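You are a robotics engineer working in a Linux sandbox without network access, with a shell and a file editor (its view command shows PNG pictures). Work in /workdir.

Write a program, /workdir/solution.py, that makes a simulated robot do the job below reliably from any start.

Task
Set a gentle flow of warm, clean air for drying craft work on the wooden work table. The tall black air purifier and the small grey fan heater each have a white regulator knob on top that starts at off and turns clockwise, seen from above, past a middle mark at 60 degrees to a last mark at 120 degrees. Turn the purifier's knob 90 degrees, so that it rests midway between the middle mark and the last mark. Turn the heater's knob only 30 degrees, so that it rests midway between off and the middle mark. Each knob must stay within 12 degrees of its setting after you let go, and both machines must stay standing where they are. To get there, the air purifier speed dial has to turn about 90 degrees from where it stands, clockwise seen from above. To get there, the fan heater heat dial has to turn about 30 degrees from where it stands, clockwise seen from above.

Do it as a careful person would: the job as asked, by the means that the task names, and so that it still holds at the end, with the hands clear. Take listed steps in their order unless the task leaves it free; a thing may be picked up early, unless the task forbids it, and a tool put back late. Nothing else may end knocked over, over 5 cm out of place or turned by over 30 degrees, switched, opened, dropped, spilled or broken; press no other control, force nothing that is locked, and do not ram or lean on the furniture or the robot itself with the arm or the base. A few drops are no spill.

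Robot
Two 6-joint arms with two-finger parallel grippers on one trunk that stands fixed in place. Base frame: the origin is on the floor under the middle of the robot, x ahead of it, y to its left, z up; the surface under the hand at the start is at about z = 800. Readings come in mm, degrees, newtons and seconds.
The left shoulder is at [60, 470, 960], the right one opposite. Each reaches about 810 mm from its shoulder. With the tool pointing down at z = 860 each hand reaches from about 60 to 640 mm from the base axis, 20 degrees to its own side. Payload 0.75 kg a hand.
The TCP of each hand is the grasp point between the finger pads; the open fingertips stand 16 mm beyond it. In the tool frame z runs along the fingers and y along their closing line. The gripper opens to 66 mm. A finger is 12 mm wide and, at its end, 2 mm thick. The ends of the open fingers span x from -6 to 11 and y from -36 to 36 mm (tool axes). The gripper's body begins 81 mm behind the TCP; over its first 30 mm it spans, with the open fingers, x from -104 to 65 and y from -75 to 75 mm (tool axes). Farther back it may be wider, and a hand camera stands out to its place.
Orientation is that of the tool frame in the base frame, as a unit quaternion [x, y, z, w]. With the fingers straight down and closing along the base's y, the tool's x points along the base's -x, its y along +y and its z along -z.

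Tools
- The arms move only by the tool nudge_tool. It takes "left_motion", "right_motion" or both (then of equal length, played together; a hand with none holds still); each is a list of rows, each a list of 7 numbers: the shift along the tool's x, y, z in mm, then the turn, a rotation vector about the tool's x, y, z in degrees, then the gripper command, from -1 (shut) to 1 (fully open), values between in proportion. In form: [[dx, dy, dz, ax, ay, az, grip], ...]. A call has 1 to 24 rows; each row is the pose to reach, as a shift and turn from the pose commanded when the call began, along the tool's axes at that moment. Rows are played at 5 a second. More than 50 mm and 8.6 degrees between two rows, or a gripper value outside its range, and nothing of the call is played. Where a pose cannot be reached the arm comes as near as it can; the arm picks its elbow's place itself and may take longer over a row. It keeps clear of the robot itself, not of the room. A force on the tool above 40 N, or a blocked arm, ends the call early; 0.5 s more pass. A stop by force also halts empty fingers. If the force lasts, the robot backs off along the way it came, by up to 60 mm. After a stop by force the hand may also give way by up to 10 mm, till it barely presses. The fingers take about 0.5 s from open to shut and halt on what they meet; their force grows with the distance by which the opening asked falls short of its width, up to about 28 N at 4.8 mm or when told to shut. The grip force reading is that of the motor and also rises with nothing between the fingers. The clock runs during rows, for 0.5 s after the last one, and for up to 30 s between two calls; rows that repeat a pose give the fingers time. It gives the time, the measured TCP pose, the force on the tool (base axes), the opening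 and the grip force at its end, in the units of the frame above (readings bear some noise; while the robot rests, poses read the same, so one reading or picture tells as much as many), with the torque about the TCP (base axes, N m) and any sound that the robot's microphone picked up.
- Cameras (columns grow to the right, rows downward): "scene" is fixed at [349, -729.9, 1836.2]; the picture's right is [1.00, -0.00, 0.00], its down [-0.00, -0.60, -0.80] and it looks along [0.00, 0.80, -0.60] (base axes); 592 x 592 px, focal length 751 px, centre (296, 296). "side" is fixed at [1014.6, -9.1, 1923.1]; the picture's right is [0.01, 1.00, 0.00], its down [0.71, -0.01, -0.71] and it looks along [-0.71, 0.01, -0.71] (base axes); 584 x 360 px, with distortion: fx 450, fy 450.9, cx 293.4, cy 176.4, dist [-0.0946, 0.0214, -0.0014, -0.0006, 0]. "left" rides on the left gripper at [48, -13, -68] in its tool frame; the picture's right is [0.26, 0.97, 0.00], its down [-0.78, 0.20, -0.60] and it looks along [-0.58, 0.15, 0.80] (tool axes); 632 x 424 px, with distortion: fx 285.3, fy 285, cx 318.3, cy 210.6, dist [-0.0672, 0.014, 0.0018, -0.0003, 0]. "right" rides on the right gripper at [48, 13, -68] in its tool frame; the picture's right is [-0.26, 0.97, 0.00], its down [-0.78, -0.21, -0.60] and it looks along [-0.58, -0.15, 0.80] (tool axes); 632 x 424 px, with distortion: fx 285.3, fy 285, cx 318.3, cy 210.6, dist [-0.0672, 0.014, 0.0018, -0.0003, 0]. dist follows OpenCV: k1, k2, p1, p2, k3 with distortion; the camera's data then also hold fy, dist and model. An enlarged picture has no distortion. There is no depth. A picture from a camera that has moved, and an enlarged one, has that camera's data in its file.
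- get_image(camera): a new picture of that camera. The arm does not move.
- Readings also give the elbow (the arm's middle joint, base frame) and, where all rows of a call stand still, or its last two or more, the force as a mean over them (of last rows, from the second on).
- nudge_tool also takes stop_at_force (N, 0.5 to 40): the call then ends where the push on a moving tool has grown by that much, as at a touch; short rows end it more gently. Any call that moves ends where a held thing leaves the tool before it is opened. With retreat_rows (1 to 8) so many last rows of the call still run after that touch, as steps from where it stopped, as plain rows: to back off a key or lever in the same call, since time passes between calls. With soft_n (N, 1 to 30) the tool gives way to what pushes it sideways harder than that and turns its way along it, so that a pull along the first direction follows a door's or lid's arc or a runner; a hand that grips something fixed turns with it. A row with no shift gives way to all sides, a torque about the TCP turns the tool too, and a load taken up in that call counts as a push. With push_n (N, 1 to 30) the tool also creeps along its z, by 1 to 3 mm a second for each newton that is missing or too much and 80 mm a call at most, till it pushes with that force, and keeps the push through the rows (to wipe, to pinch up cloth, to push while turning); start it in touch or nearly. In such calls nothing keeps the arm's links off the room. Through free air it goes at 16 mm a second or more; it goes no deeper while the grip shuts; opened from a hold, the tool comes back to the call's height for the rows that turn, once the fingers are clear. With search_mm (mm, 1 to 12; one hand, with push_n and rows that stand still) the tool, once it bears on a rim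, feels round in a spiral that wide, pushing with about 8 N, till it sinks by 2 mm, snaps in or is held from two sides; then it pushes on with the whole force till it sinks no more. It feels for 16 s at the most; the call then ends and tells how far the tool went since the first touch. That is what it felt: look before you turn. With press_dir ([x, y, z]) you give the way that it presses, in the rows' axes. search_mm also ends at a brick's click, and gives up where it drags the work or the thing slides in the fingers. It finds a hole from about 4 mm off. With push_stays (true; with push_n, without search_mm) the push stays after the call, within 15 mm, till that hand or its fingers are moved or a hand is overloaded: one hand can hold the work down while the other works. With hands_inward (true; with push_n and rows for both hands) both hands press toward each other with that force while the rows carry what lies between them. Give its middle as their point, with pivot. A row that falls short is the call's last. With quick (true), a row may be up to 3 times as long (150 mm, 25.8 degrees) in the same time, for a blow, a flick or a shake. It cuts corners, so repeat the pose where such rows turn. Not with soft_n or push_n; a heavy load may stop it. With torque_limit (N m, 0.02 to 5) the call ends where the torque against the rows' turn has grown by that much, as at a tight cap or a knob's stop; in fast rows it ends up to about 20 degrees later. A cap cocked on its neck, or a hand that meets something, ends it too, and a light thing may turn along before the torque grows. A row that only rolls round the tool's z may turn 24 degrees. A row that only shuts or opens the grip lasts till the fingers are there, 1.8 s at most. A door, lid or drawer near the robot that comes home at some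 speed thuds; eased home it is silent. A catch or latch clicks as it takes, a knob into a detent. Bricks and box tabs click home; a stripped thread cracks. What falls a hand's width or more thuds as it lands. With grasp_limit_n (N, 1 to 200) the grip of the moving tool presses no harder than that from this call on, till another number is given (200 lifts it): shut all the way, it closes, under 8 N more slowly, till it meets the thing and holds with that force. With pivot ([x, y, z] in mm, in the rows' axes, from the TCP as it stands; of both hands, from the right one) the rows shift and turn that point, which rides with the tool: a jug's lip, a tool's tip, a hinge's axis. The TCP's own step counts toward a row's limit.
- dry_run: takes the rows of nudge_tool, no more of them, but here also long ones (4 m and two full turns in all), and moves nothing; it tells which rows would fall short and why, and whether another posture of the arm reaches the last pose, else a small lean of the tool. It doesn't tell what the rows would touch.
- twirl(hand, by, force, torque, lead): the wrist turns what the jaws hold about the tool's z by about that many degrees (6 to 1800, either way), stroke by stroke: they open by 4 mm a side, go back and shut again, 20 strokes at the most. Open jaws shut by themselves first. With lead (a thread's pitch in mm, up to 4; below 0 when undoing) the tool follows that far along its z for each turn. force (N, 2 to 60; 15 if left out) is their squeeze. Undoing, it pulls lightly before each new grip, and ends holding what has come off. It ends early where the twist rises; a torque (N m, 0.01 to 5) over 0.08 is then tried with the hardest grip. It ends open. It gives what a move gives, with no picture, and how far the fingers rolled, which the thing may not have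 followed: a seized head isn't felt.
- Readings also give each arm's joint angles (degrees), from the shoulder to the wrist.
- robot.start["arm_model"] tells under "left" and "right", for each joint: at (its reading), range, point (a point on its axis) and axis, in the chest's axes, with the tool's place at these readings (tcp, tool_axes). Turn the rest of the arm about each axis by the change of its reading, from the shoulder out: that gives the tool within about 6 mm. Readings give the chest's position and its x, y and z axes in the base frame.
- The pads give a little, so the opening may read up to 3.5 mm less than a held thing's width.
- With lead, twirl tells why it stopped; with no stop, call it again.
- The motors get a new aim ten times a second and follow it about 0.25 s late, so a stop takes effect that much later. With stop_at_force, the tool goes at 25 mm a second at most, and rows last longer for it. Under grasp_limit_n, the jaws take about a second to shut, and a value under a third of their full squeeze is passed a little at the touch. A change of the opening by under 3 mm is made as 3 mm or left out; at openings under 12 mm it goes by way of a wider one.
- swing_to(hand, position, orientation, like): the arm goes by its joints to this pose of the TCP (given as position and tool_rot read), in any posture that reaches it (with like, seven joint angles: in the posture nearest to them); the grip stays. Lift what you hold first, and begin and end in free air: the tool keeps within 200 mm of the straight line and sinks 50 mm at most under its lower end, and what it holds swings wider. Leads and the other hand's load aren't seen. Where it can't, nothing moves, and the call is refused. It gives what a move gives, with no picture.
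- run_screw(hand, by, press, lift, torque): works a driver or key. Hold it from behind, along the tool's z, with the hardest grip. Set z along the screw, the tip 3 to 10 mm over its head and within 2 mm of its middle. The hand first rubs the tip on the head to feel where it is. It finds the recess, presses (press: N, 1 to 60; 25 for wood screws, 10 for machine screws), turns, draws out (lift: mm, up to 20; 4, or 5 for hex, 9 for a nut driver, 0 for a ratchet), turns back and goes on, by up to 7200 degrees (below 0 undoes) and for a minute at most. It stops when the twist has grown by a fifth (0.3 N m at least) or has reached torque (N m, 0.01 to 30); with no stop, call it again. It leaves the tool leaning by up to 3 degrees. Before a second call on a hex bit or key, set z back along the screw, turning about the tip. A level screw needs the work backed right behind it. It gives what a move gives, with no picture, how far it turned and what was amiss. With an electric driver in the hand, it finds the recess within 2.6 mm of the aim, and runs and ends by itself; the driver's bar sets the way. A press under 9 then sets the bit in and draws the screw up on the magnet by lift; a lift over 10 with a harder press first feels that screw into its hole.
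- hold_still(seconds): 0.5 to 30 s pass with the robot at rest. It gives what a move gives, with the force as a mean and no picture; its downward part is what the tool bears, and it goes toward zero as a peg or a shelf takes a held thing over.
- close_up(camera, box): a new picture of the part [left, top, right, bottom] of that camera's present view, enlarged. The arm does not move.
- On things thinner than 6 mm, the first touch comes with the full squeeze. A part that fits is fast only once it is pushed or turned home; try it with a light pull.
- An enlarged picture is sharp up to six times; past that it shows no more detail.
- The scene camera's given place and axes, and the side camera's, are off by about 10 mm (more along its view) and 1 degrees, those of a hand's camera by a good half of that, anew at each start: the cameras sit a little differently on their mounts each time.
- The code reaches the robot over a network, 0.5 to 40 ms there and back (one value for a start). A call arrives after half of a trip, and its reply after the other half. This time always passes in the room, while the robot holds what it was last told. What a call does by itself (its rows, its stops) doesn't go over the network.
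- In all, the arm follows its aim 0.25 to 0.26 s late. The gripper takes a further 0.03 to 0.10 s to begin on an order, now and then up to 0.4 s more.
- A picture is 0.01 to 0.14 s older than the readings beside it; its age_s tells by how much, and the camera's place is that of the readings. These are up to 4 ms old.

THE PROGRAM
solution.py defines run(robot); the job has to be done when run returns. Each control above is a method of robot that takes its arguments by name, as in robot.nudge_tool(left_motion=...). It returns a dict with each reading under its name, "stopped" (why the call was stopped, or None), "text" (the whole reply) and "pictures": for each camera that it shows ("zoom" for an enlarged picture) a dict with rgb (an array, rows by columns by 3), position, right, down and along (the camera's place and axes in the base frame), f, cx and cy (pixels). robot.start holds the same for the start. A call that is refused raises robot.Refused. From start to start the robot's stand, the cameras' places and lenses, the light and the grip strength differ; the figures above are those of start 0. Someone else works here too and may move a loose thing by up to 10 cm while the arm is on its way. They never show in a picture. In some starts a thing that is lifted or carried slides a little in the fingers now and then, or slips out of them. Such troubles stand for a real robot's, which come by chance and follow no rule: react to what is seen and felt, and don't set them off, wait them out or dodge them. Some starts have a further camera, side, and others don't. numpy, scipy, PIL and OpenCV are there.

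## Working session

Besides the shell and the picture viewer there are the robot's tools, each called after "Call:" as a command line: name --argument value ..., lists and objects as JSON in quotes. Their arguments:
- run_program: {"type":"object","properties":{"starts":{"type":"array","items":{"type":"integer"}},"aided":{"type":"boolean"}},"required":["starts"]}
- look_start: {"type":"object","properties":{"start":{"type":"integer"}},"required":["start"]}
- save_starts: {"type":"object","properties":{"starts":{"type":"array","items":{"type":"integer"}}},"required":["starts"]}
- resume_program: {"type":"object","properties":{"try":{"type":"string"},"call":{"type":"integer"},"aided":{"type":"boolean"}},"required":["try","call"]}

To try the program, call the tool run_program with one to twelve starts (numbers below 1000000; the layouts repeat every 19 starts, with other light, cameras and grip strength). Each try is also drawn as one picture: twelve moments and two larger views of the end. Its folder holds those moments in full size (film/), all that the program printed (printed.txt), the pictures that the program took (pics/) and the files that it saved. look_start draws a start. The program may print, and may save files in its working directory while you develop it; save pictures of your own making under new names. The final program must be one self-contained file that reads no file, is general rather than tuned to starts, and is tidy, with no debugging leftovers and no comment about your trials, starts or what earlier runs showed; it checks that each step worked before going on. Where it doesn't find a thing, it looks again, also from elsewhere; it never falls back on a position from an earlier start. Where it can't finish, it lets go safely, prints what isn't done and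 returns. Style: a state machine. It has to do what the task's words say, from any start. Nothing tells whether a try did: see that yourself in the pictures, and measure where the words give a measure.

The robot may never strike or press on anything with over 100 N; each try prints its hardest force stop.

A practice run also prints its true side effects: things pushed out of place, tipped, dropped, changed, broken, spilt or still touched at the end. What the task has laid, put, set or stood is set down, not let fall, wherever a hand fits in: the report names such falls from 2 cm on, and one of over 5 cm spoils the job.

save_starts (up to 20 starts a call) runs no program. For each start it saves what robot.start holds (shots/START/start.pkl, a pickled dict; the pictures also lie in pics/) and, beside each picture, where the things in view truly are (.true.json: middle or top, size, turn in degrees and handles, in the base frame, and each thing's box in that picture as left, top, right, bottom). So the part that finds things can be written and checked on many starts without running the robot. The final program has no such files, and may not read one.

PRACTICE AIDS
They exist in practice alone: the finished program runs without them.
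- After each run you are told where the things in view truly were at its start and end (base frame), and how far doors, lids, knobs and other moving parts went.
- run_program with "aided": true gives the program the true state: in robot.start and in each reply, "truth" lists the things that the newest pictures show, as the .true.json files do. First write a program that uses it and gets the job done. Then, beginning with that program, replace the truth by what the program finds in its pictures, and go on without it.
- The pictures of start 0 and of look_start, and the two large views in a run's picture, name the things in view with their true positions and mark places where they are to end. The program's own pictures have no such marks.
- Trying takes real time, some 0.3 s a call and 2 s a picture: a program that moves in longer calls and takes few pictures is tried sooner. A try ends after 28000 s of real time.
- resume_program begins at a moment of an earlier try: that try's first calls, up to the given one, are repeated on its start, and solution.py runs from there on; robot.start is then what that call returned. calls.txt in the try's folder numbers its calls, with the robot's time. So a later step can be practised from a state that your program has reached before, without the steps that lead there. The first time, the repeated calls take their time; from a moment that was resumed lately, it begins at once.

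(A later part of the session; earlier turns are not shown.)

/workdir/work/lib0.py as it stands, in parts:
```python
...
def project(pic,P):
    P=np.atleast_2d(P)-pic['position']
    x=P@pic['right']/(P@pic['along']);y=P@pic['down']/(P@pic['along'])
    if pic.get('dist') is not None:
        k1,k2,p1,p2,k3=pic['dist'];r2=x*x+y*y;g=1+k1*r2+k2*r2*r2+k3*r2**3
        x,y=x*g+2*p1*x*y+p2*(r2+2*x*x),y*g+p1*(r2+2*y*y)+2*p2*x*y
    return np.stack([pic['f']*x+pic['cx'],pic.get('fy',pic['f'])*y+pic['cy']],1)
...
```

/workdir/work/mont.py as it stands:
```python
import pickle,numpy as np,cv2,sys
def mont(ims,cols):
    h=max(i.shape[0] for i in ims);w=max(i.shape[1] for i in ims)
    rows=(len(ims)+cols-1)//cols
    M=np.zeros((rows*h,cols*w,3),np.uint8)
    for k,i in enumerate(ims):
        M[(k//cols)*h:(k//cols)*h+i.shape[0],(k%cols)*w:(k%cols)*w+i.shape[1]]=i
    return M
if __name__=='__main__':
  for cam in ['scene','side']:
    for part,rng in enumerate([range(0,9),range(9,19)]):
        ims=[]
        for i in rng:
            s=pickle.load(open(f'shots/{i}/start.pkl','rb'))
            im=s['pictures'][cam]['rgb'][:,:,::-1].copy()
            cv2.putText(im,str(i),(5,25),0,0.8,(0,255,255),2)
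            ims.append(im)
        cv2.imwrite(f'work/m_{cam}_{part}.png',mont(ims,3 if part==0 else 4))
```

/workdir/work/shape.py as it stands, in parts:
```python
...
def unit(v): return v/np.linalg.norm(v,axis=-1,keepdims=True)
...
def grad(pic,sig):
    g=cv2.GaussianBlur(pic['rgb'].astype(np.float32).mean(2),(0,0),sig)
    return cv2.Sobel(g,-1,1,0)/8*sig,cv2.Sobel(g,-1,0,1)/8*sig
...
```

Call:
run_program --starts '[1,7]' --aided true

```text
start 1: the program ran to its end; ended at 22 s after 36 calls; force stops 0; side effects: none; picture: runs/003_start1/film.png
truly, at the start (base frame, mm): air purifier speed dial middle [650.0, 200.0, 1204.0], turned to 0.0 degrees (shut 0.0, open 120.0); fan heater heat dial middle [620.0, -165.0, 1034.0], turned to 0.0 degrees (shut 0.0, open 120.0)
truly, at the end (base frame, mm): air purifier speed dial middle [650.0, 200.0, 1204.0], turned to 0.0 degrees (shut 0.0, open 120.0); fan heater heat dial middle [620.0, -165.0, 1034.0], turned to 0.0 degrees (shut 0.0, open 120.0); air purifier middle [650.0, 200.0, 1011.0], turned -90.0 degrees; pencil middle [866.0, 195.0, 895.0], turned 90.0 degrees; fan heater middle [620.0, -100.0, 926.0], turned -90.0 degrees
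truly, parts that move: air purifier speed dial turns from 0 (shut) to 120 (open) degrees: 0 at the start, 0 to 0 on the way, 0 at the end; fan heater heat dial turns from 0 (shut) to 120 (open) degrees: 0 at the start, 0 to 0 on the way, 0 at the end
grip1 t=1.6 p=[ 300.5  470.3 1158.4] dp=[0.  0.  0.1] dR=[0. 0. 0.] F=[-1.4, 0.3, -0.6] T=[-0.15, 0.11, -0.04] w=66.0 gf=0.1 q=[-0.1, -19.3, 0.0, 90.8, -0.1, 108.8, -0.1] stop=None
grip0 t=3.4 p=[ 300.5  470.4 1158.4] dp=[0.  0.1 0.1] dR=[0. 0. 0.] F=[0.0, -0.5, 0.2] T=[-0.09, 0.08, 0.0] w=33.0 gf=0.2 q=[-0.1, -19.3, 0.0, 90.8, -0.1, 108.8, -0.1] stop=None
grip-1 t=5.2 p=[ 300.5  470.4 1158.3] dp=[0.  0.1 0. ] dR=[0. 0. 0.] F=[2.2, 0.3, 3.4] T=[-0.15, 0.02, -0.08] w=0.0 gf=20.3 q=[0.0, -19.3, 0.0, 90.8, -0.1, 108.8, -0.1] stop=None
grip1 t=6.9 p=[ 300.7 -470.  1158. ] dp=[ 0.2 -0.1  0.1] dR=[-0.    0.   -0.11] F=[-1.4, 0.1, -0.6] T=[-0.06, 0.03, -0.02] w=66.0 gf=0.1 q=[0.0, -19.2, 0.0, 90.8, 0.1, 108.9, 0.1] stop=None
grip0 t=8.7 p=[ 300.7 -470.  1157.9] dp=[ 0.2 -0.1  0. ] dR=[-0.    0.   -0.11] F=[1.4, -0.5, 1.2] T=[-0.08, -0.04, -0.04] w=33.0 gf=0.1 q=[0.0, -19.2, 0.0, 90.8, 0.1, 108.9, 0.1] stop=None
grip-1 t=10.6 p=[ 300.6 -470.  1157.9] dp=[ 0.1 -0.1  0. ] dR=[-0.    0.   -0.11] F=[1.6, 0.0, 1.1] T=[-0.09, 0.02, 0.03] w=0.0 gf=20.6 q=[0.0, -19.2, 0.0, 90.8, 0.1, 108.9, 0.1] stop=None
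up t=12.4 p=[ 303.1  470.  1272.3] dp=[ 2.6 -0.3 -6. ] dR=[-0.14  1.62  0.08] F=[1.6, 2.2, -6.3] T=[-0.03, 0.43, -0.12] w=0.0 gf=20.6 q=[0.0, -26.7, 0.0, 76.6, 0.1, 101.7, 0.0] stop=None
110,90 t=16.8 p=[ 537.1  253.9 1289.4] dp=[-0.54  2.48 -2.08] dR=[0.58 0.97 0.38] F=[-15.5, 7.3, -15.2] T=[0.28, 0.41, 0.1] w=0.0 gf=20.5 q=[24.5, 6.9, 0.0, 53.6, -0.4, 62.6, 0.2] stop=None
70,70 t=18.4 p=[ 573.4  236.1 1267.8] dp=[-0.61  1.33 -3.68] dR=[0.64 0.74 0.15] F=[-17.7, 8.6, -15.1] T=[0.2, 0.43, -0.01] w=0.0 gf=19.8 q=[24.6, 14.2, 0.0, 48.0, -0.3, 60.8, -0.1] stop=None
50,55 t=19.8 p=[ 592.3  227.1 1253. ] dp=[ 0.1   0.65 -3.48] dR=[ 0.6   0.75 -0.  ] F=[-20.3, 8.9, -14.8] T=[0.25, 0.4, 0.05] w=0.0 gf=20.8 q=[24.6, 18.1, 0.0, 45.2, -0.3, 59.7, -0.1] stop=None
35,45 t=21.1 p=[ 606.   220.6 1242.8] dp=[ 0.16  0.39 -3.68] dR=[ 0.6   0.75 -0.  ] F=[-15.8, 6.0, -10.2] T=[0.29, 0.4, 0.1] w=0.0 gf=20.3 q=[24.6, 21.1, 0.0, 42.6, -0.2, 59.3, -0.2] stop=None
22,36 t=22.3 p=[ 617.7  215.3 1233.1] dp=[ 0.04  0.5  -4.38] dR=[ 0.6   0.75 -0.  ] F=[-22.2, 9.4, -14.6] T=[0.29, 0.42, 0.1] w=0.0 gf=20.4 q=[24.6, 24.0, 0.0, 39.9, -0.2, 59.2, -0.2] stop=None

start 7: the program ran to its end; ended at 22 s after 36 calls; force stops 0; side effects: none; picture: runs/003_start7/film.png
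truly, at the start (base frame, mm): air purifier speed dial middle [650.0, 200.0, 1204.0], turned to 0.0 degrees (shut 0.0, open 120.0); fan heater heat dial middle [620.0, -165.0, 1034.0], turned to 0.0 degrees (shut 0.0, open 120.0)
truly, at the end (base frame, mm): air purifier speed dial middle [650.0, 200.0, 1204.0], turned to 0.0 degrees (shut 0.0, open 120.0); fan heater heat dial middle [620.0, -165.0, 1034.0], turned to 0.0 degrees (shut 0.0, open 120.0); air purifier middle [650.0, 200.0, 1011.0], turned -90.0 degrees; pencil middle [866.0, 195.0, 895.0], turned 90.0 degrees; pencil middle [866.0, 240.0, 895.0], turned 90.0 degrees
truly, parts that move: air purifier speed dial turns from 0 (shut) to 120 (open) degrees: 0 at the start, 0 to 0 on the way, 0 at the end; fan heater heat dial turns from 0 (shut) to 120 (open) degrees: 0 at the start, 0 to 0 on the way, 0 at the end
grip1 t=1.6 p=[ 300.2  470.2 1158.2] dp=[0.  0.1 0. ] dR=[0. 0. 0.] F=[0.6, 1.0, -1.7] T=[-0.05, -0.31, -0.06] w=66.0 gf=0.1 q=[0.1, -19.2, 0.0, 90.8, -0.1, 108.9, 0.0] stop=None
grip0 t=3.4 p=[ 300.1  470.3 1158.2] dp=[-0.1  0.2  0. ] dR=[ 0.11  0.11 -0.  ] F=[-0.4, 1.4, -2.2] T=[-0.06, -0.34, -0.05] w=33.0 gf=0.0 q=[0.1, -19.2, 0.0, 90.8, -0.2, 109.0, 0.0] stop=None
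grip-1 t=5.2 p=[ 300.1  470.4 1158.4] dp=[-0.1  0.3  0.2] dR=[ 0.11  0.11 -0.  ] F=[-3.0, 1.0, -3.2] T=[-0.11, -0.25, -0.03] w=0.0 gf=25.7 q=[0.1, -19.2, 0.0, 90.7, -0.2, 109.0, 0.0] stop=None
grip1 t=6.8 p=[ 300.2 -470.7 1158.7] dp=[-0.2 -0.2  0. ] dR=[-0.    0.11 -0.11] F=[-0.7, 0.7, -2.0] T=[-0.07, -0.17, -0.05] w=66.0 gf=0.0 q=[-0.1, -19.3, 0.0, 90.7, -0.1, 108.9, -0.2] stop=None
grip0 t=8.7 p=[ 300.3 -470.7 1158.9] dp=[-0.1 -0.2  0.2] dR=[ 0.11  0.11 -0.11] F=[-3.2, 0.2, -4.3] T=[-0.07, -0.21, -0.02] w=33.0 gf=0.0 q=[-0.1, -19.3, 0.0, 90.7, -0.1, 108.9, -0.2] stop=None
grip-1 t=10.5 p=[ 300.3 -470.7 1159. ] dp=[-0.1 -0.2  0.3] dR=[ 0.11  0.11 -0.11] F=[-3.8, -0.4, -4.2] T=[-0.04, -0.23, -0.03] w=0.0 gf=25.2 q=[-0.1, -19.3, 0.0, 90.6, 0.0, 108.9, -0.2] stop=None
up t=12.3 p=[ 301.1  470.3 1270.8] dp=[ 0.9  0.2 -7.4] dR=[0.22 1.51 0.06] F=[1.2, 1.3, -6.2] T=[-0.04, 0.38, -0.05] w=0.0 gf=25.5 q=[0.2, -27.3, 0.0, 77.4, -0.3, 101.4, 0.1] stop=None
110,90 t=16.6 p=[ 536.2  251.6 1288.9] dp=[-1.44  0.18 -2.58] dR=[0.62 0.64 0.16] F=[-13.1, 7.6, -13.9] T=[0.17, 0.27, 0.06] w=0.0 gf=25.9 q=[24.8, 6.8, 0.0, 53.9, -0.6, 62.3, 0.2] stop=None
70,70 t=18.2 p=[ 574.3  232.9 1269.4] dp=[ 0.29 -1.87 -2.08] dR=[ 0.6   0.75 -0.  ] F=[-13.1, 3.7, -8.3] T=[0.14, 0.27, 0.07] w=0.0 gf=25.8 q=[24.9, 15.0, 0.0, 46.4, -0.4, 61.5, 0.1] stop=None
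50,55 t=19.6 p=[ 590.7  225.3 1252.1] dp=[-1.5  -1.15 -4.38] dR=[ 0.68  0.89 -0.09] F=[-17.0, 9.2, -13.3] T=[0.14, 0.33, -0.04] w=0.0 gf=25.8 q=[24.9, 17.9, 0.0, 45.5, -0.4, 59.8, 0.1] stop=None
35,45 t=20.9 p=[ 605.   218.5 1243.1] dp=[-0.84 -1.71 -3.38] dR=[ 0.6   0.75 -0.  ] F=[-19.5, 7.4, -15.2] T=[0.21, 0.21, 0.04] w=0.0 gf=26.0 q=[24.9, 21.3, 0.0, 42.1, -0.4, 59.6, 0.1] stop=None
22,36 t=22.1 p=[ 617.1  213.3 1233.8] dp=[-0.56 -1.5  -3.68] dR=[0.63 0.9  0.01] F=[-20.2, 8.5, -14.1] T=[0.19, 0.29, 0.06] w=0.0 gf=25.9 q=[24.9, 24.3, 0.0, 39.1, -0.4, 59.7, 0.1] stop=None
```

```bash
cd /workdir; python3 -c "
import sys;sys.path.insert(0,'work')
from mont import *
o={x['tag']:list(x['pictures'].values())[0]['rgb'][:,:,::-1] for x in pickle.load(open('runs/003_start1/e2.pkl','rb'))}
g=lambda x:(255*(x/255.)**.6).astype(np.uint8)
cv2.imwrite('work/a.png',mont([g(o[f'{s}_g{k}{z}']) for s,z in(('left',''),('left','_z'),('right','_z')) for k in(1,0,-1)],3))
cv2.imwrite('work/b.png',mont([o[k] for k in('v110','v50_z','v35_z','v22_z','scene','side')],3))
"
```

```text
(no output)
```

View /workdir/work/a.png

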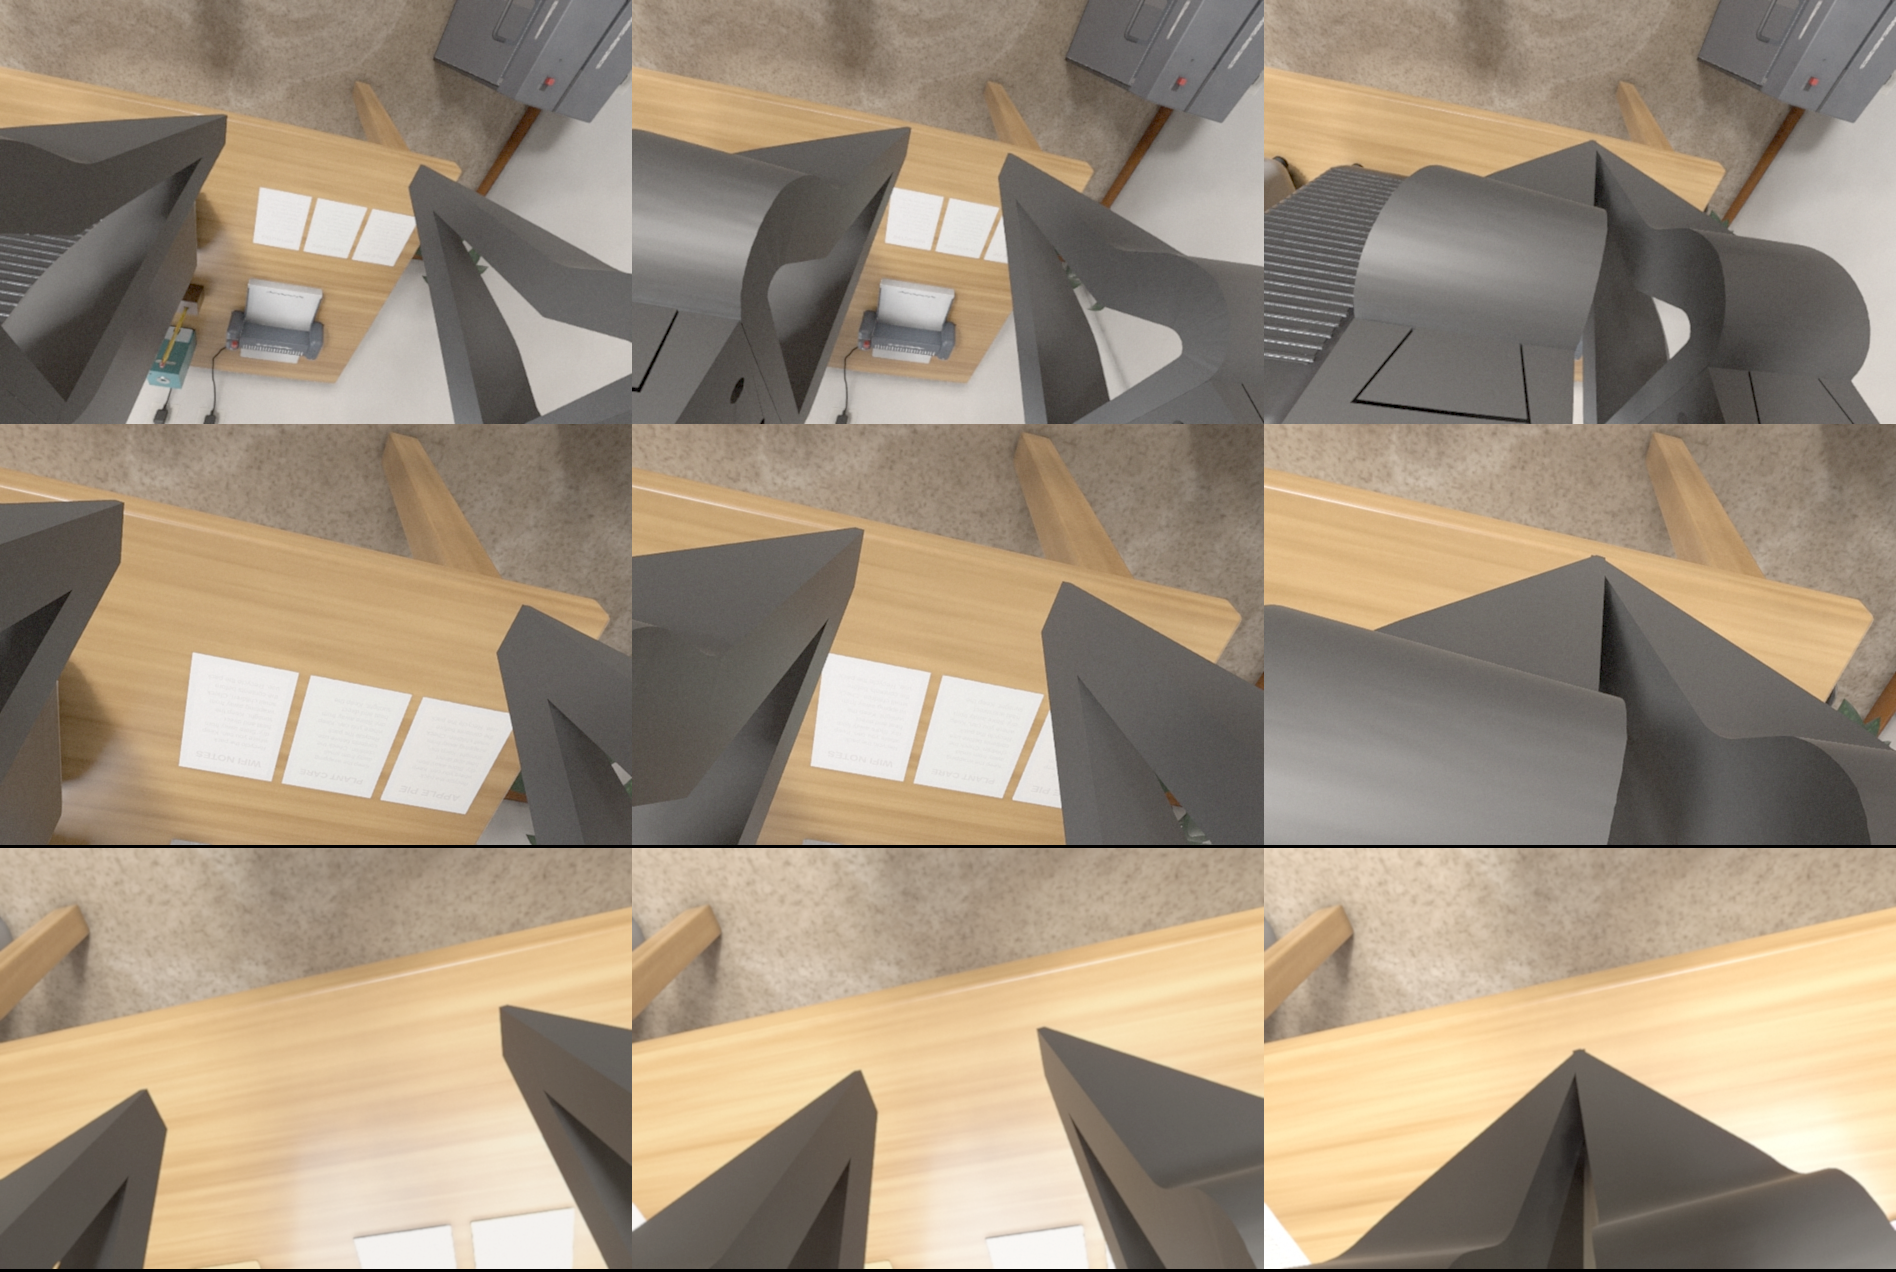

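View /workdir/work/b.png

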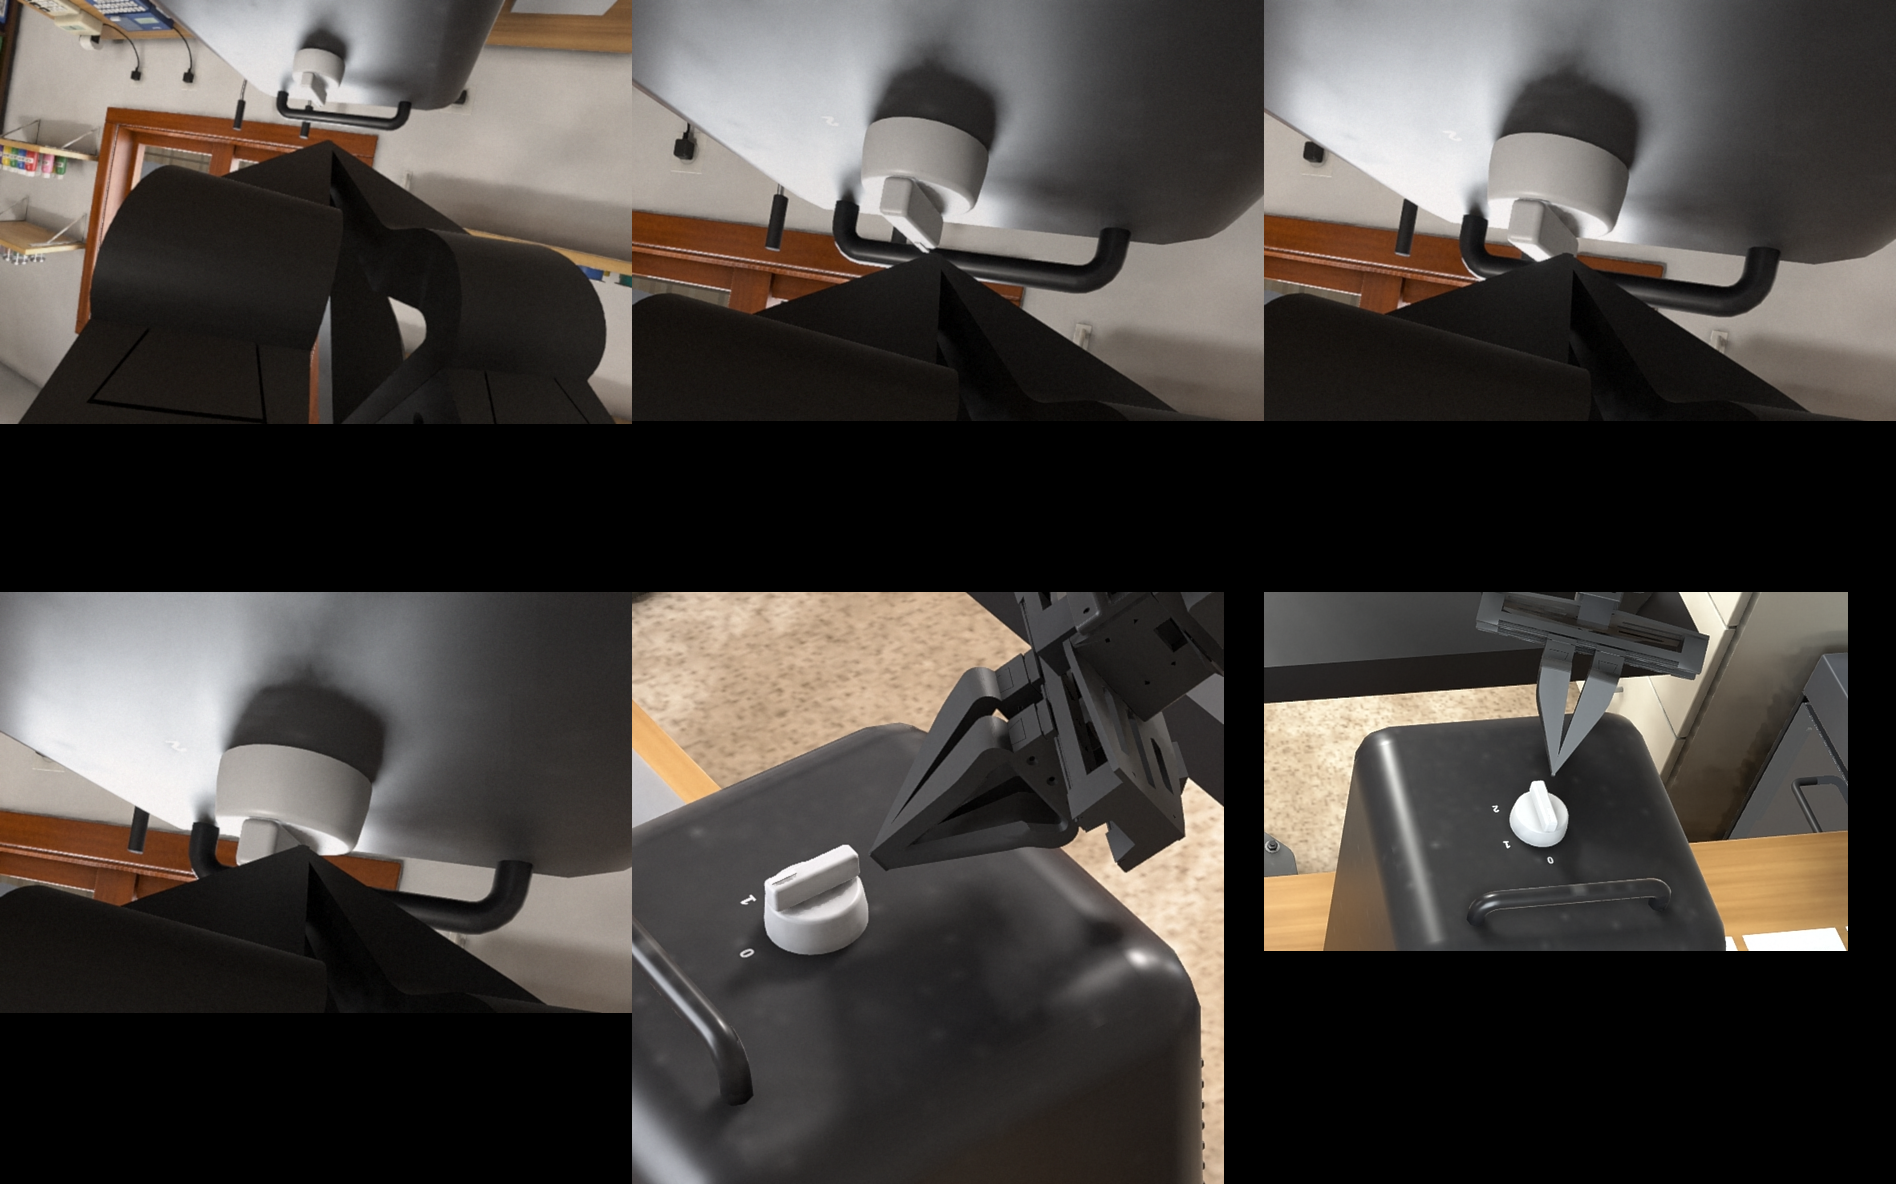

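```bash
cd /workdir; cat > work/fing.py <<'E'
import numpy as np, cv2, pickle, sys
sys.path.insert(0,'work')
from shape import *
F0=dict(xa=6,sa=1.0,xb=-6,zb=16,ox=.38,os=.2,ix=-.38,is_=.08,si=0.,sb=0.)
def fing_pts(w,F):
    P=[];T=[];I=[]
    for sg in(-1,1):
        A=np.array([F['xa'],sg*(w/2+F['sa']),16]);A2=np.array([F['xa'],sg*(w/2+F['si']),16]);B=np.array([F['xb'],sg*(w/2+F['sb']),F['zb']])
        do=np.array([F['ox'],sg*F['os'],-1]);di=np.array([F['ix'],sg*F['is_'],-1])
        segs=[(A+do*1,A+do*18,10)]
        if w>20: segs+=[(A2+(B-A2)*.1,A2+(B-A2)*.9,10),(B+di,B+di*22,10)]
        for a,b,n in segs:
            P.append(np.linspace(a,b,n));T.append(np.tile(unit(b-a),(n,1)))
    return np.concatenate(P),np.concatenate(T)
def toolpic(o,side):
    pic=dict(list(o['pictures'].values())[0]);rd=o.get('read',o)
    p=np.array(rd[side+'_position']);R=Rot.from_quat(rd[side+'_tool_rot']).as_matrix()
    pic['position']=R.T@(pic['position']-p)
    for k in('right','down','along'): pic[k]=R.T@pic[k]
    return pic,rd[side+'_grip_width']
def fpx(pic,w,F,x):
    P,T=fing_pts(w,F);R=Rot.from_rotvec(x[3:6],degrees=True).as_matrix();c=np.array([0,0,16.])
    P=(P-c)@R.T+c+x[:3];T=T@R.T
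    u=project(pic,P)-.5;t=unit(project(pic,P+.1*T)-.5-u)
    return u,np.stack([-t[:,1],t[:,0]],1)
def fscore(pic,G,w,F,x):
    u,n=fpx(pic,w,F,x)
    gx,gy=[map_coordinates(g,[u[:,1],u[:,0]],order=1) for g in G]
    return np.log1p(np.abs(gx*n[:,0]+gy*n[:,1])/10).mean()
def nm(f,x0,st,n=400):
    return minimize(f,x0,method='Nelder-Mead',options=dict(initial_simplex=np.vstack([x0,x0+np.diag(st)]),maxfev=n,xatol=1e-3,fatol=1e-6)).x
if __name__=='__main__':
    D=[]
    for s in (1,7):
        O={x['tag']:x for x in pickle.load(open(f'runs/003_start{s}/e2.pkl','rb'))}
        for side in('left','right'):
            D.append([toolpic(O[f'{side}_g{g}_z'],side) for g in(1,0,-1)])
            print(D[-1][0][0]['position'])
    F=dict(F0);X=[np.zeros(6) for d in D]
    for sig in(16,10,6,4,2.5,1.5,1.5,1.5,1.5):
        G=[[grad(p,sig) for p,w in d] for d in D]
        tot=lambda i,F,x:sum(fscore(p,g,w,F,x) for (p,w),g in zip(D[i],G[i]))
        for i in range(len(D)):
            X[i]=nm(lambda x:-tot(i,F,x)+.002*(x[3:]**2).sum(),X[i],np.r_[[sig*.25]*3,[.3]*3])
        if sig<8:
            ks=['sa','xb','zb','ox','os','ix','is_','si','sb'];x0=np.array([F[k] for k in ks])
            r=nm(lambda x:-sum(tot(i,{**F,**dict(zip(ks,x))},X[i]) for i in range(len(D))),x0,[.3,.3,.3,.03,.03,.03,.03,.3,.3],500)
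            F.update(zip(ks,r))
        print(sig,{k:round(float(v),3) for k,v in F.items()})
    print(np.array(X))
    ims=[]
    for d,x in zip(D,X):
        for p,w in d[::2]:
            im=p['rgb'][:,:,::-1].copy()
            for q in fpx(p,w,F,x)[0]: cv2.circle(im,tuple(np.round(q).astype(int)),1,(0,0,255),-1)
            ims.append(im)
    cv2.imwrite('work/a.png',mont(ims[:4],2))
E
time python3 work/fing.py
```

```text
[ 47.97 -12.86 -68.03]
[ 46.99  11.75 -67.7 ]
[ 47.43 -11.47 -67.84]
[ 49.21  13.36 -67.43]
16 {'xa': 6.0, 'sa': 1.0, 'xb': -6.0, 'zb': 16.0, 'ox': 0.38, 'os': 0.2, 'ix': -0.38, 'is_': 0.08, 'si': 0.0, 'sb': 0.0}
10 {'xa': 6.0, 'sa': 1.0, 'xb': -6.0, 'zb': 16.0, 'ox': 0.38, 'os': 0.2, 'ix': -0.38, 'is_': 0.08, 'si': 0.0, 'sb': 0.0}
6 {'xa': 6.0, 'sa': 1.031, 'xb': -6.193, 'zb': 18.531, 'ox': 0.356, 'os': 0.232, 'ix': -0.005, 'is_': -0.023, 'si': -0.436, 'sb': 0.562}
4 {'xa': 6.0, 'sa': 0.992, 'xb': -5.763, 'zb': 18.412, 'ox': 0.348, 'os': 0.252, 'ix': -0.055, 'is_': -0.001, 'si': -0.381, 'sb': 0.443}
2.5 {'xa': 6.0, 'sa': 0.891, 'xb': -5.181, 'zb': 17.881, 'ox': 0.341, 'os': 0.274, 'ix': -0.117, 'is_': 0.023, 'si': -0.332, 'sb': 0.242}
1.5 {'xa': 6.0, 'sa': 0.792, 'xb': -4.967, 'zb': 17.63, 'ox': 0.336, 'os': 0.291, 'ix': -0.142, 'is_': 0.029, 'si': -0.303, 'sb': 0.175}
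1.5 {'xa': 6.0, 'sa': 0.731, 'xb': -4.919, 'zb': 17.49, 'ox': 0.332, 'os': 0.305, 'ix': -0.142, 'is_': 0.03, 'si': -0.298, 'sb': 0.146}
1.5 {'xa': 6.0, 'sa': 0.648, 'xb': -4.876, 'zb': 17.41, 'ox': 0.329, 'os': 0.318, 'ix': -0.147, 'is_': 0.033, 'si': -0.29, 'sb': 0.12}
1.5 {'xa': 6.0, 'sa': 0.59, 'xb': -4.905, 'zb': 17.29, 'ox': 0.328, 'os': 0.324, 'ix': -0.144, 'is_': 0.033, 'si': -0.293, 'sb': 0.113}
[[ 7.74 -0.25  3.89 -1.68  4.85 -0.68]
 [ 2.5   1.59 12.58  1.7  -3.49  2.45]
 [-5.19 -1.86  5.17 -1.02  2.97 -0.36]
 [ 0.25  3.49  3.26  1.27  2.45  0.15]]
real	0m13.322s
user	0m13.371s
sys	0m0.095s
```

View /workdir/work/a.png

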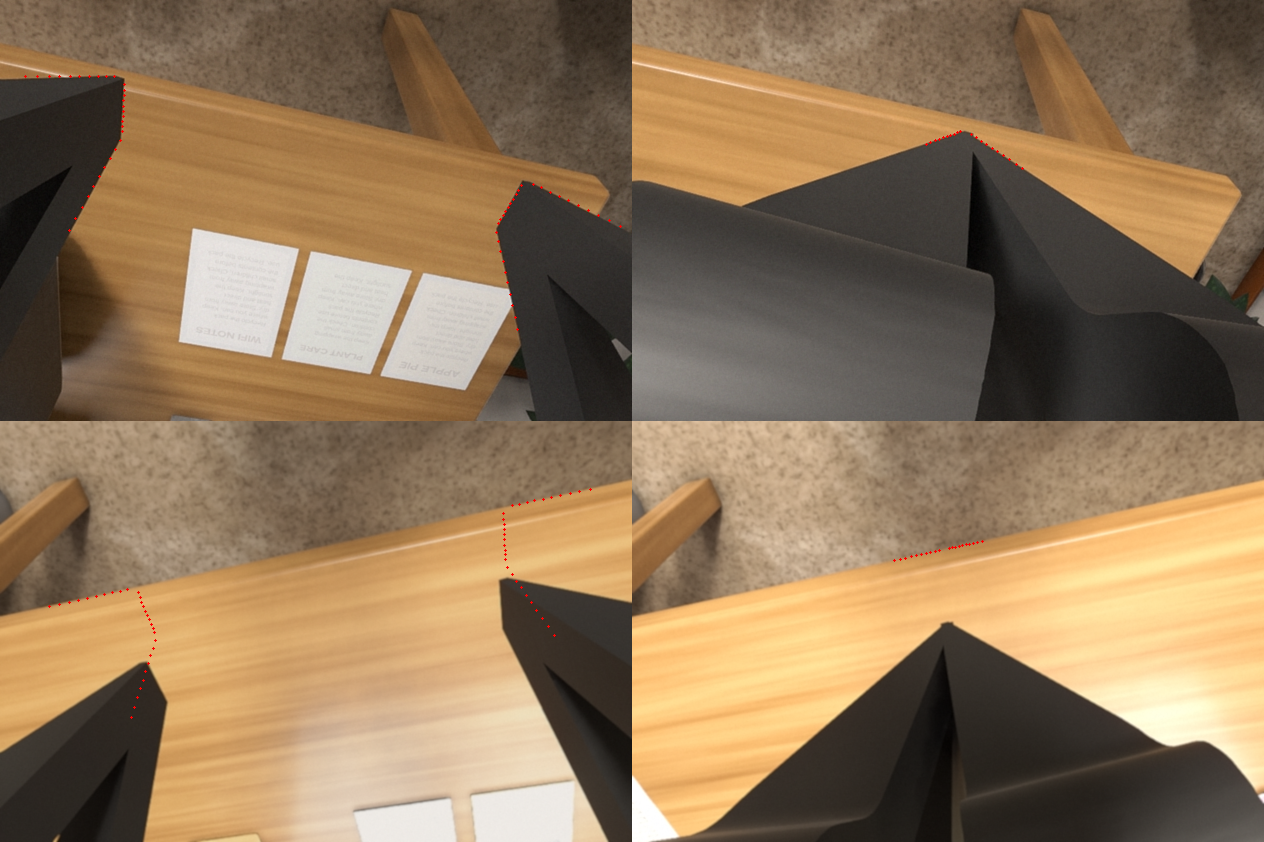

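```bash
cd /workdir; cat > work/fing2.py <<'E'
import sys
sys.path.insert(0,'work')
from fing import *
from scipy.optimize import least_squares
from scipy.ndimage import distance_transform_edt as edt
D=[];ims=[]
for s in (1,7):
    O={x['tag']:x for x in pickle.load(open(f'runs/003_start{s}/e2.pkl','rb'))}
    for side in('left','right'):
        d=[]
        for g in(1,0,-1):
            p,w=toolpic(O[f'{side}_g{g}_z'],side)
            gr=cv2.GaussianBlur(p['rgb'].astype(np.float32).max(2),(0,0),.8)
            m=gr<(95 if side=='left' else 110)
            m=cv2.morphologyEx(m.astype(np.uint8),cv2.MORPH_OPEN,np.ones((3,3)))
            n,lab,st,_=cv2.connectedComponentsWithStats(m)
            m=np.isin(lab,[i for i in range(1,n) if st[i,4]>8000])
            sd=np.where(m,-(edt(m)-.5),edt(~m)-.5)
            d.append((p,w,cv2.GaussianBlur(sd,(0,0),1)))
            ims.append(cv2.cvtColor(m.astype(np.uint8)*120,cv2.COLOR_GRAY2BGR))
        D.append(d)
ks=['sa','xb','zb','ox','os','ix','is_','sb']
F0=dict(xa=6,sa=.8,xb=-6,zb=16,ox=.3,os=.32,ix=-.2,is_=.03,si=0.,sb=0.)
def res(v,free):
    F={**F0,**dict(zip(ks,v[:8]))} if free else F0;r=[]
    F['si']=F['sb']
    for i,d in enumerate(D):
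        x=v[8+6*i:14+6*i]
        for p,w,sd in d:
            u,n=fpx(p,w,F,x);r.append(map_coordinates(sd,[u[:,1],u[:,0]],order=1,mode='nearest'))
        r.append(x[3:]/.6);r.append(x[:3]/10)
    r.append([(F['zb']-16)*30])
    return np.concatenate(r)
v=np.r_[[F0[k] for k in ks],np.zeros(24)]
v=least_squares(res,v,args=(False,),loss='soft_l1',diff_step=None,x_scale=1).x
r=least_squares(res,v,args=(True,),loss='cauchy');v=r.x
F={**F0,**dict(zip(ks,v[:8]))};F['si']=F['sb'];print({k:round(float(x),3) for k,x in F.items()});print(v[8:].reshape(-1,6));print(np.median(abs(r.fun)))
k=0
for i,d in enumerate(D):
    for p,w,sd in d:
        for q in fpx(p,w,F,v[8+6*i:14+6*i])[0]: cv2.circle(ims[k],tuple(np.round(q).astype(int)),2,(0,0,255),-1)
        k+=1
cv2.imwrite('work/a.png',cv2.resize(mont(ims,3),None,fx=.7,fy=.7,interpolation=cv2.INTER_AREA))
E
time python3 work/fing2.py
```

```text
{'xa': 6.0, 'sa': 19.468, 'xb': 6.0, 'zb': 15.999, 'ox': -8.152, 'os': -27.127, 'ix': 1.131, 'is_': -12.049, 'si': 7.715, 'sb': 7.715}
[[ 10.03   4.64  -3.8    1.35  -0.07  -0.43]
 [ -6.48   0.01  -4.94  -8.19   0.3   -2.91]
 [ -2.88  -1.98  -8.96   0.2   -3.25  -0.01]
 [  3.04   3.42 -11.08   1.83   0.28   0.32]]
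22.77556431543366
real	0m6.781s
user	0m11.622s
sys	0m0.078s
```

View /workdir/work/a.png

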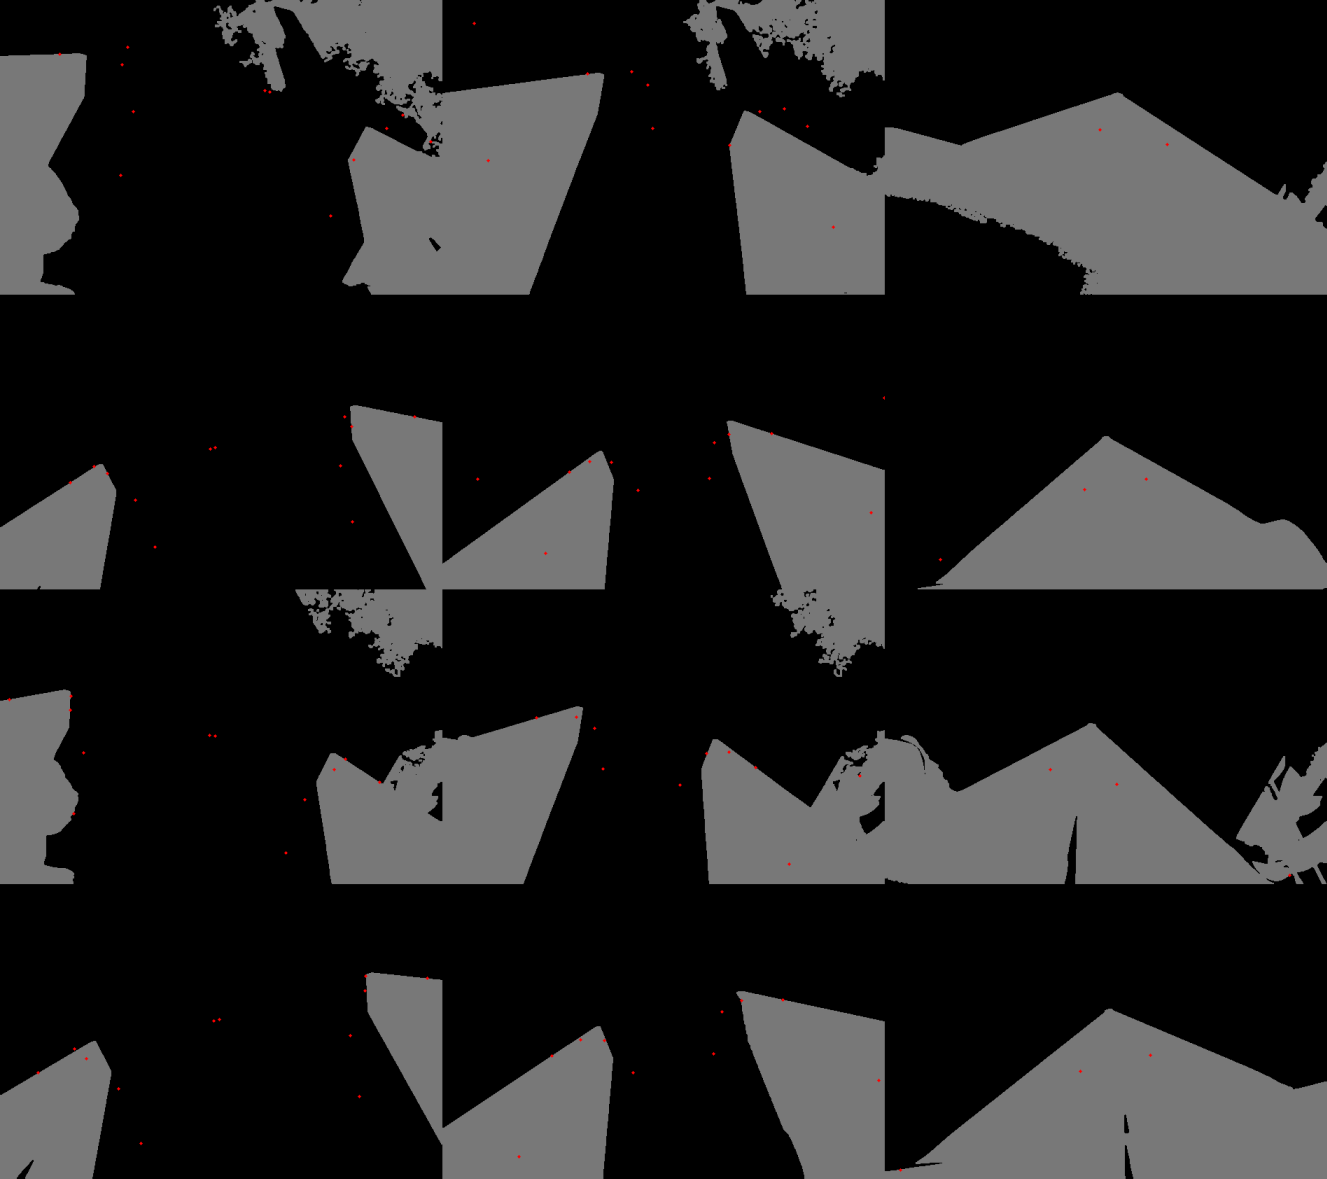

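```bash
cd /workdir; python3 - <<'E'
s=open('work/fing2.py').read()
s=s.replace("""v=least_squares(res,v,args=(False,),loss='soft_l1',diff_step=None,x_scale=1).x
r=least_squares(res,v,args=(True,),loss='cauchy');v=r.x""","""AP=[[(86,54),(367,127),(1118-885,93)],[(102,464-295),(351,406-295),(1106-885,436-295)],[(70,690-589),(331,753-589),(1091-885,723-589)],[(95,1041-884),(367,973-884),(1110-885,1009-884)]]
for i,d in enumerate(D):
    r=least_squares(lambda t:(project(d[0][0],np.array([[6,-33,16],[6,33,16],[6,0,16]])+t)-np.array(AP[i])/.7).ravel(),np.ones(3))
    print(r.x,r.fun);v[8+6*i:11+6*i]=r.x
def jac(v,free): 
    r0=res(v,free);return np.stack([(res(v+np.eye(len(v))[k]*.01,free)-r0)/.01 for k in range(len(v))],1)
lo=np.r_[0,-9,15,0,0,-.7,-.2,-1,[-15]*24];hi=np.r_[3,-2,17,.7,.7,.2,.3,1,[15]*24]
r=least_squares(res,v,jac,args=(True,),loss='soft_l1',bounds=(lo,hi));v=r.x
r=least_squares(res,v,jac,args=(True,),loss='cauchy',bounds=(lo,hi));v=r.x""")
open('work/fing2.py','w').write(s)
E
python3 work/fing2.py
```

```text
[ 7.61 -0.2   3.46] [-0.72  1.08 -0.39 -0.63  1.14 -0.54]
[-9.18 -0.88  8.2 ] [ 0.15 -0.67  0.31  0.28 -0.47  0.35]
[-5.46 -1.93  5.28] [-0.78  1.31 -0.24 -1.44  1.05 -0.01]
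[0.1  3.61 3.02] [ 0.07 -1.95  0.94  2.1  -1.05 -0.36]
{'xa': 6.0, 'sa': 0.278, 'xb': -4.27, 'zb': 16.005, 'ox': 0.252, 'os': 0.358, 'ix': -0.289, 'is_': 0.074, 'si': 0.174, 'sb': 0.174}
[[ 7.29 -0.05  4.87 -0.68  1.48 -0.23]
 [-9.46 -1.05  9.37  0.79 -0.19  0.26]
 [-5.63 -1.71  6.35 -0.38  0.4   0.02]
 [-0.14  3.45  4.04  0.8  -0.23 -0.08]]
0.38864901848448186
```

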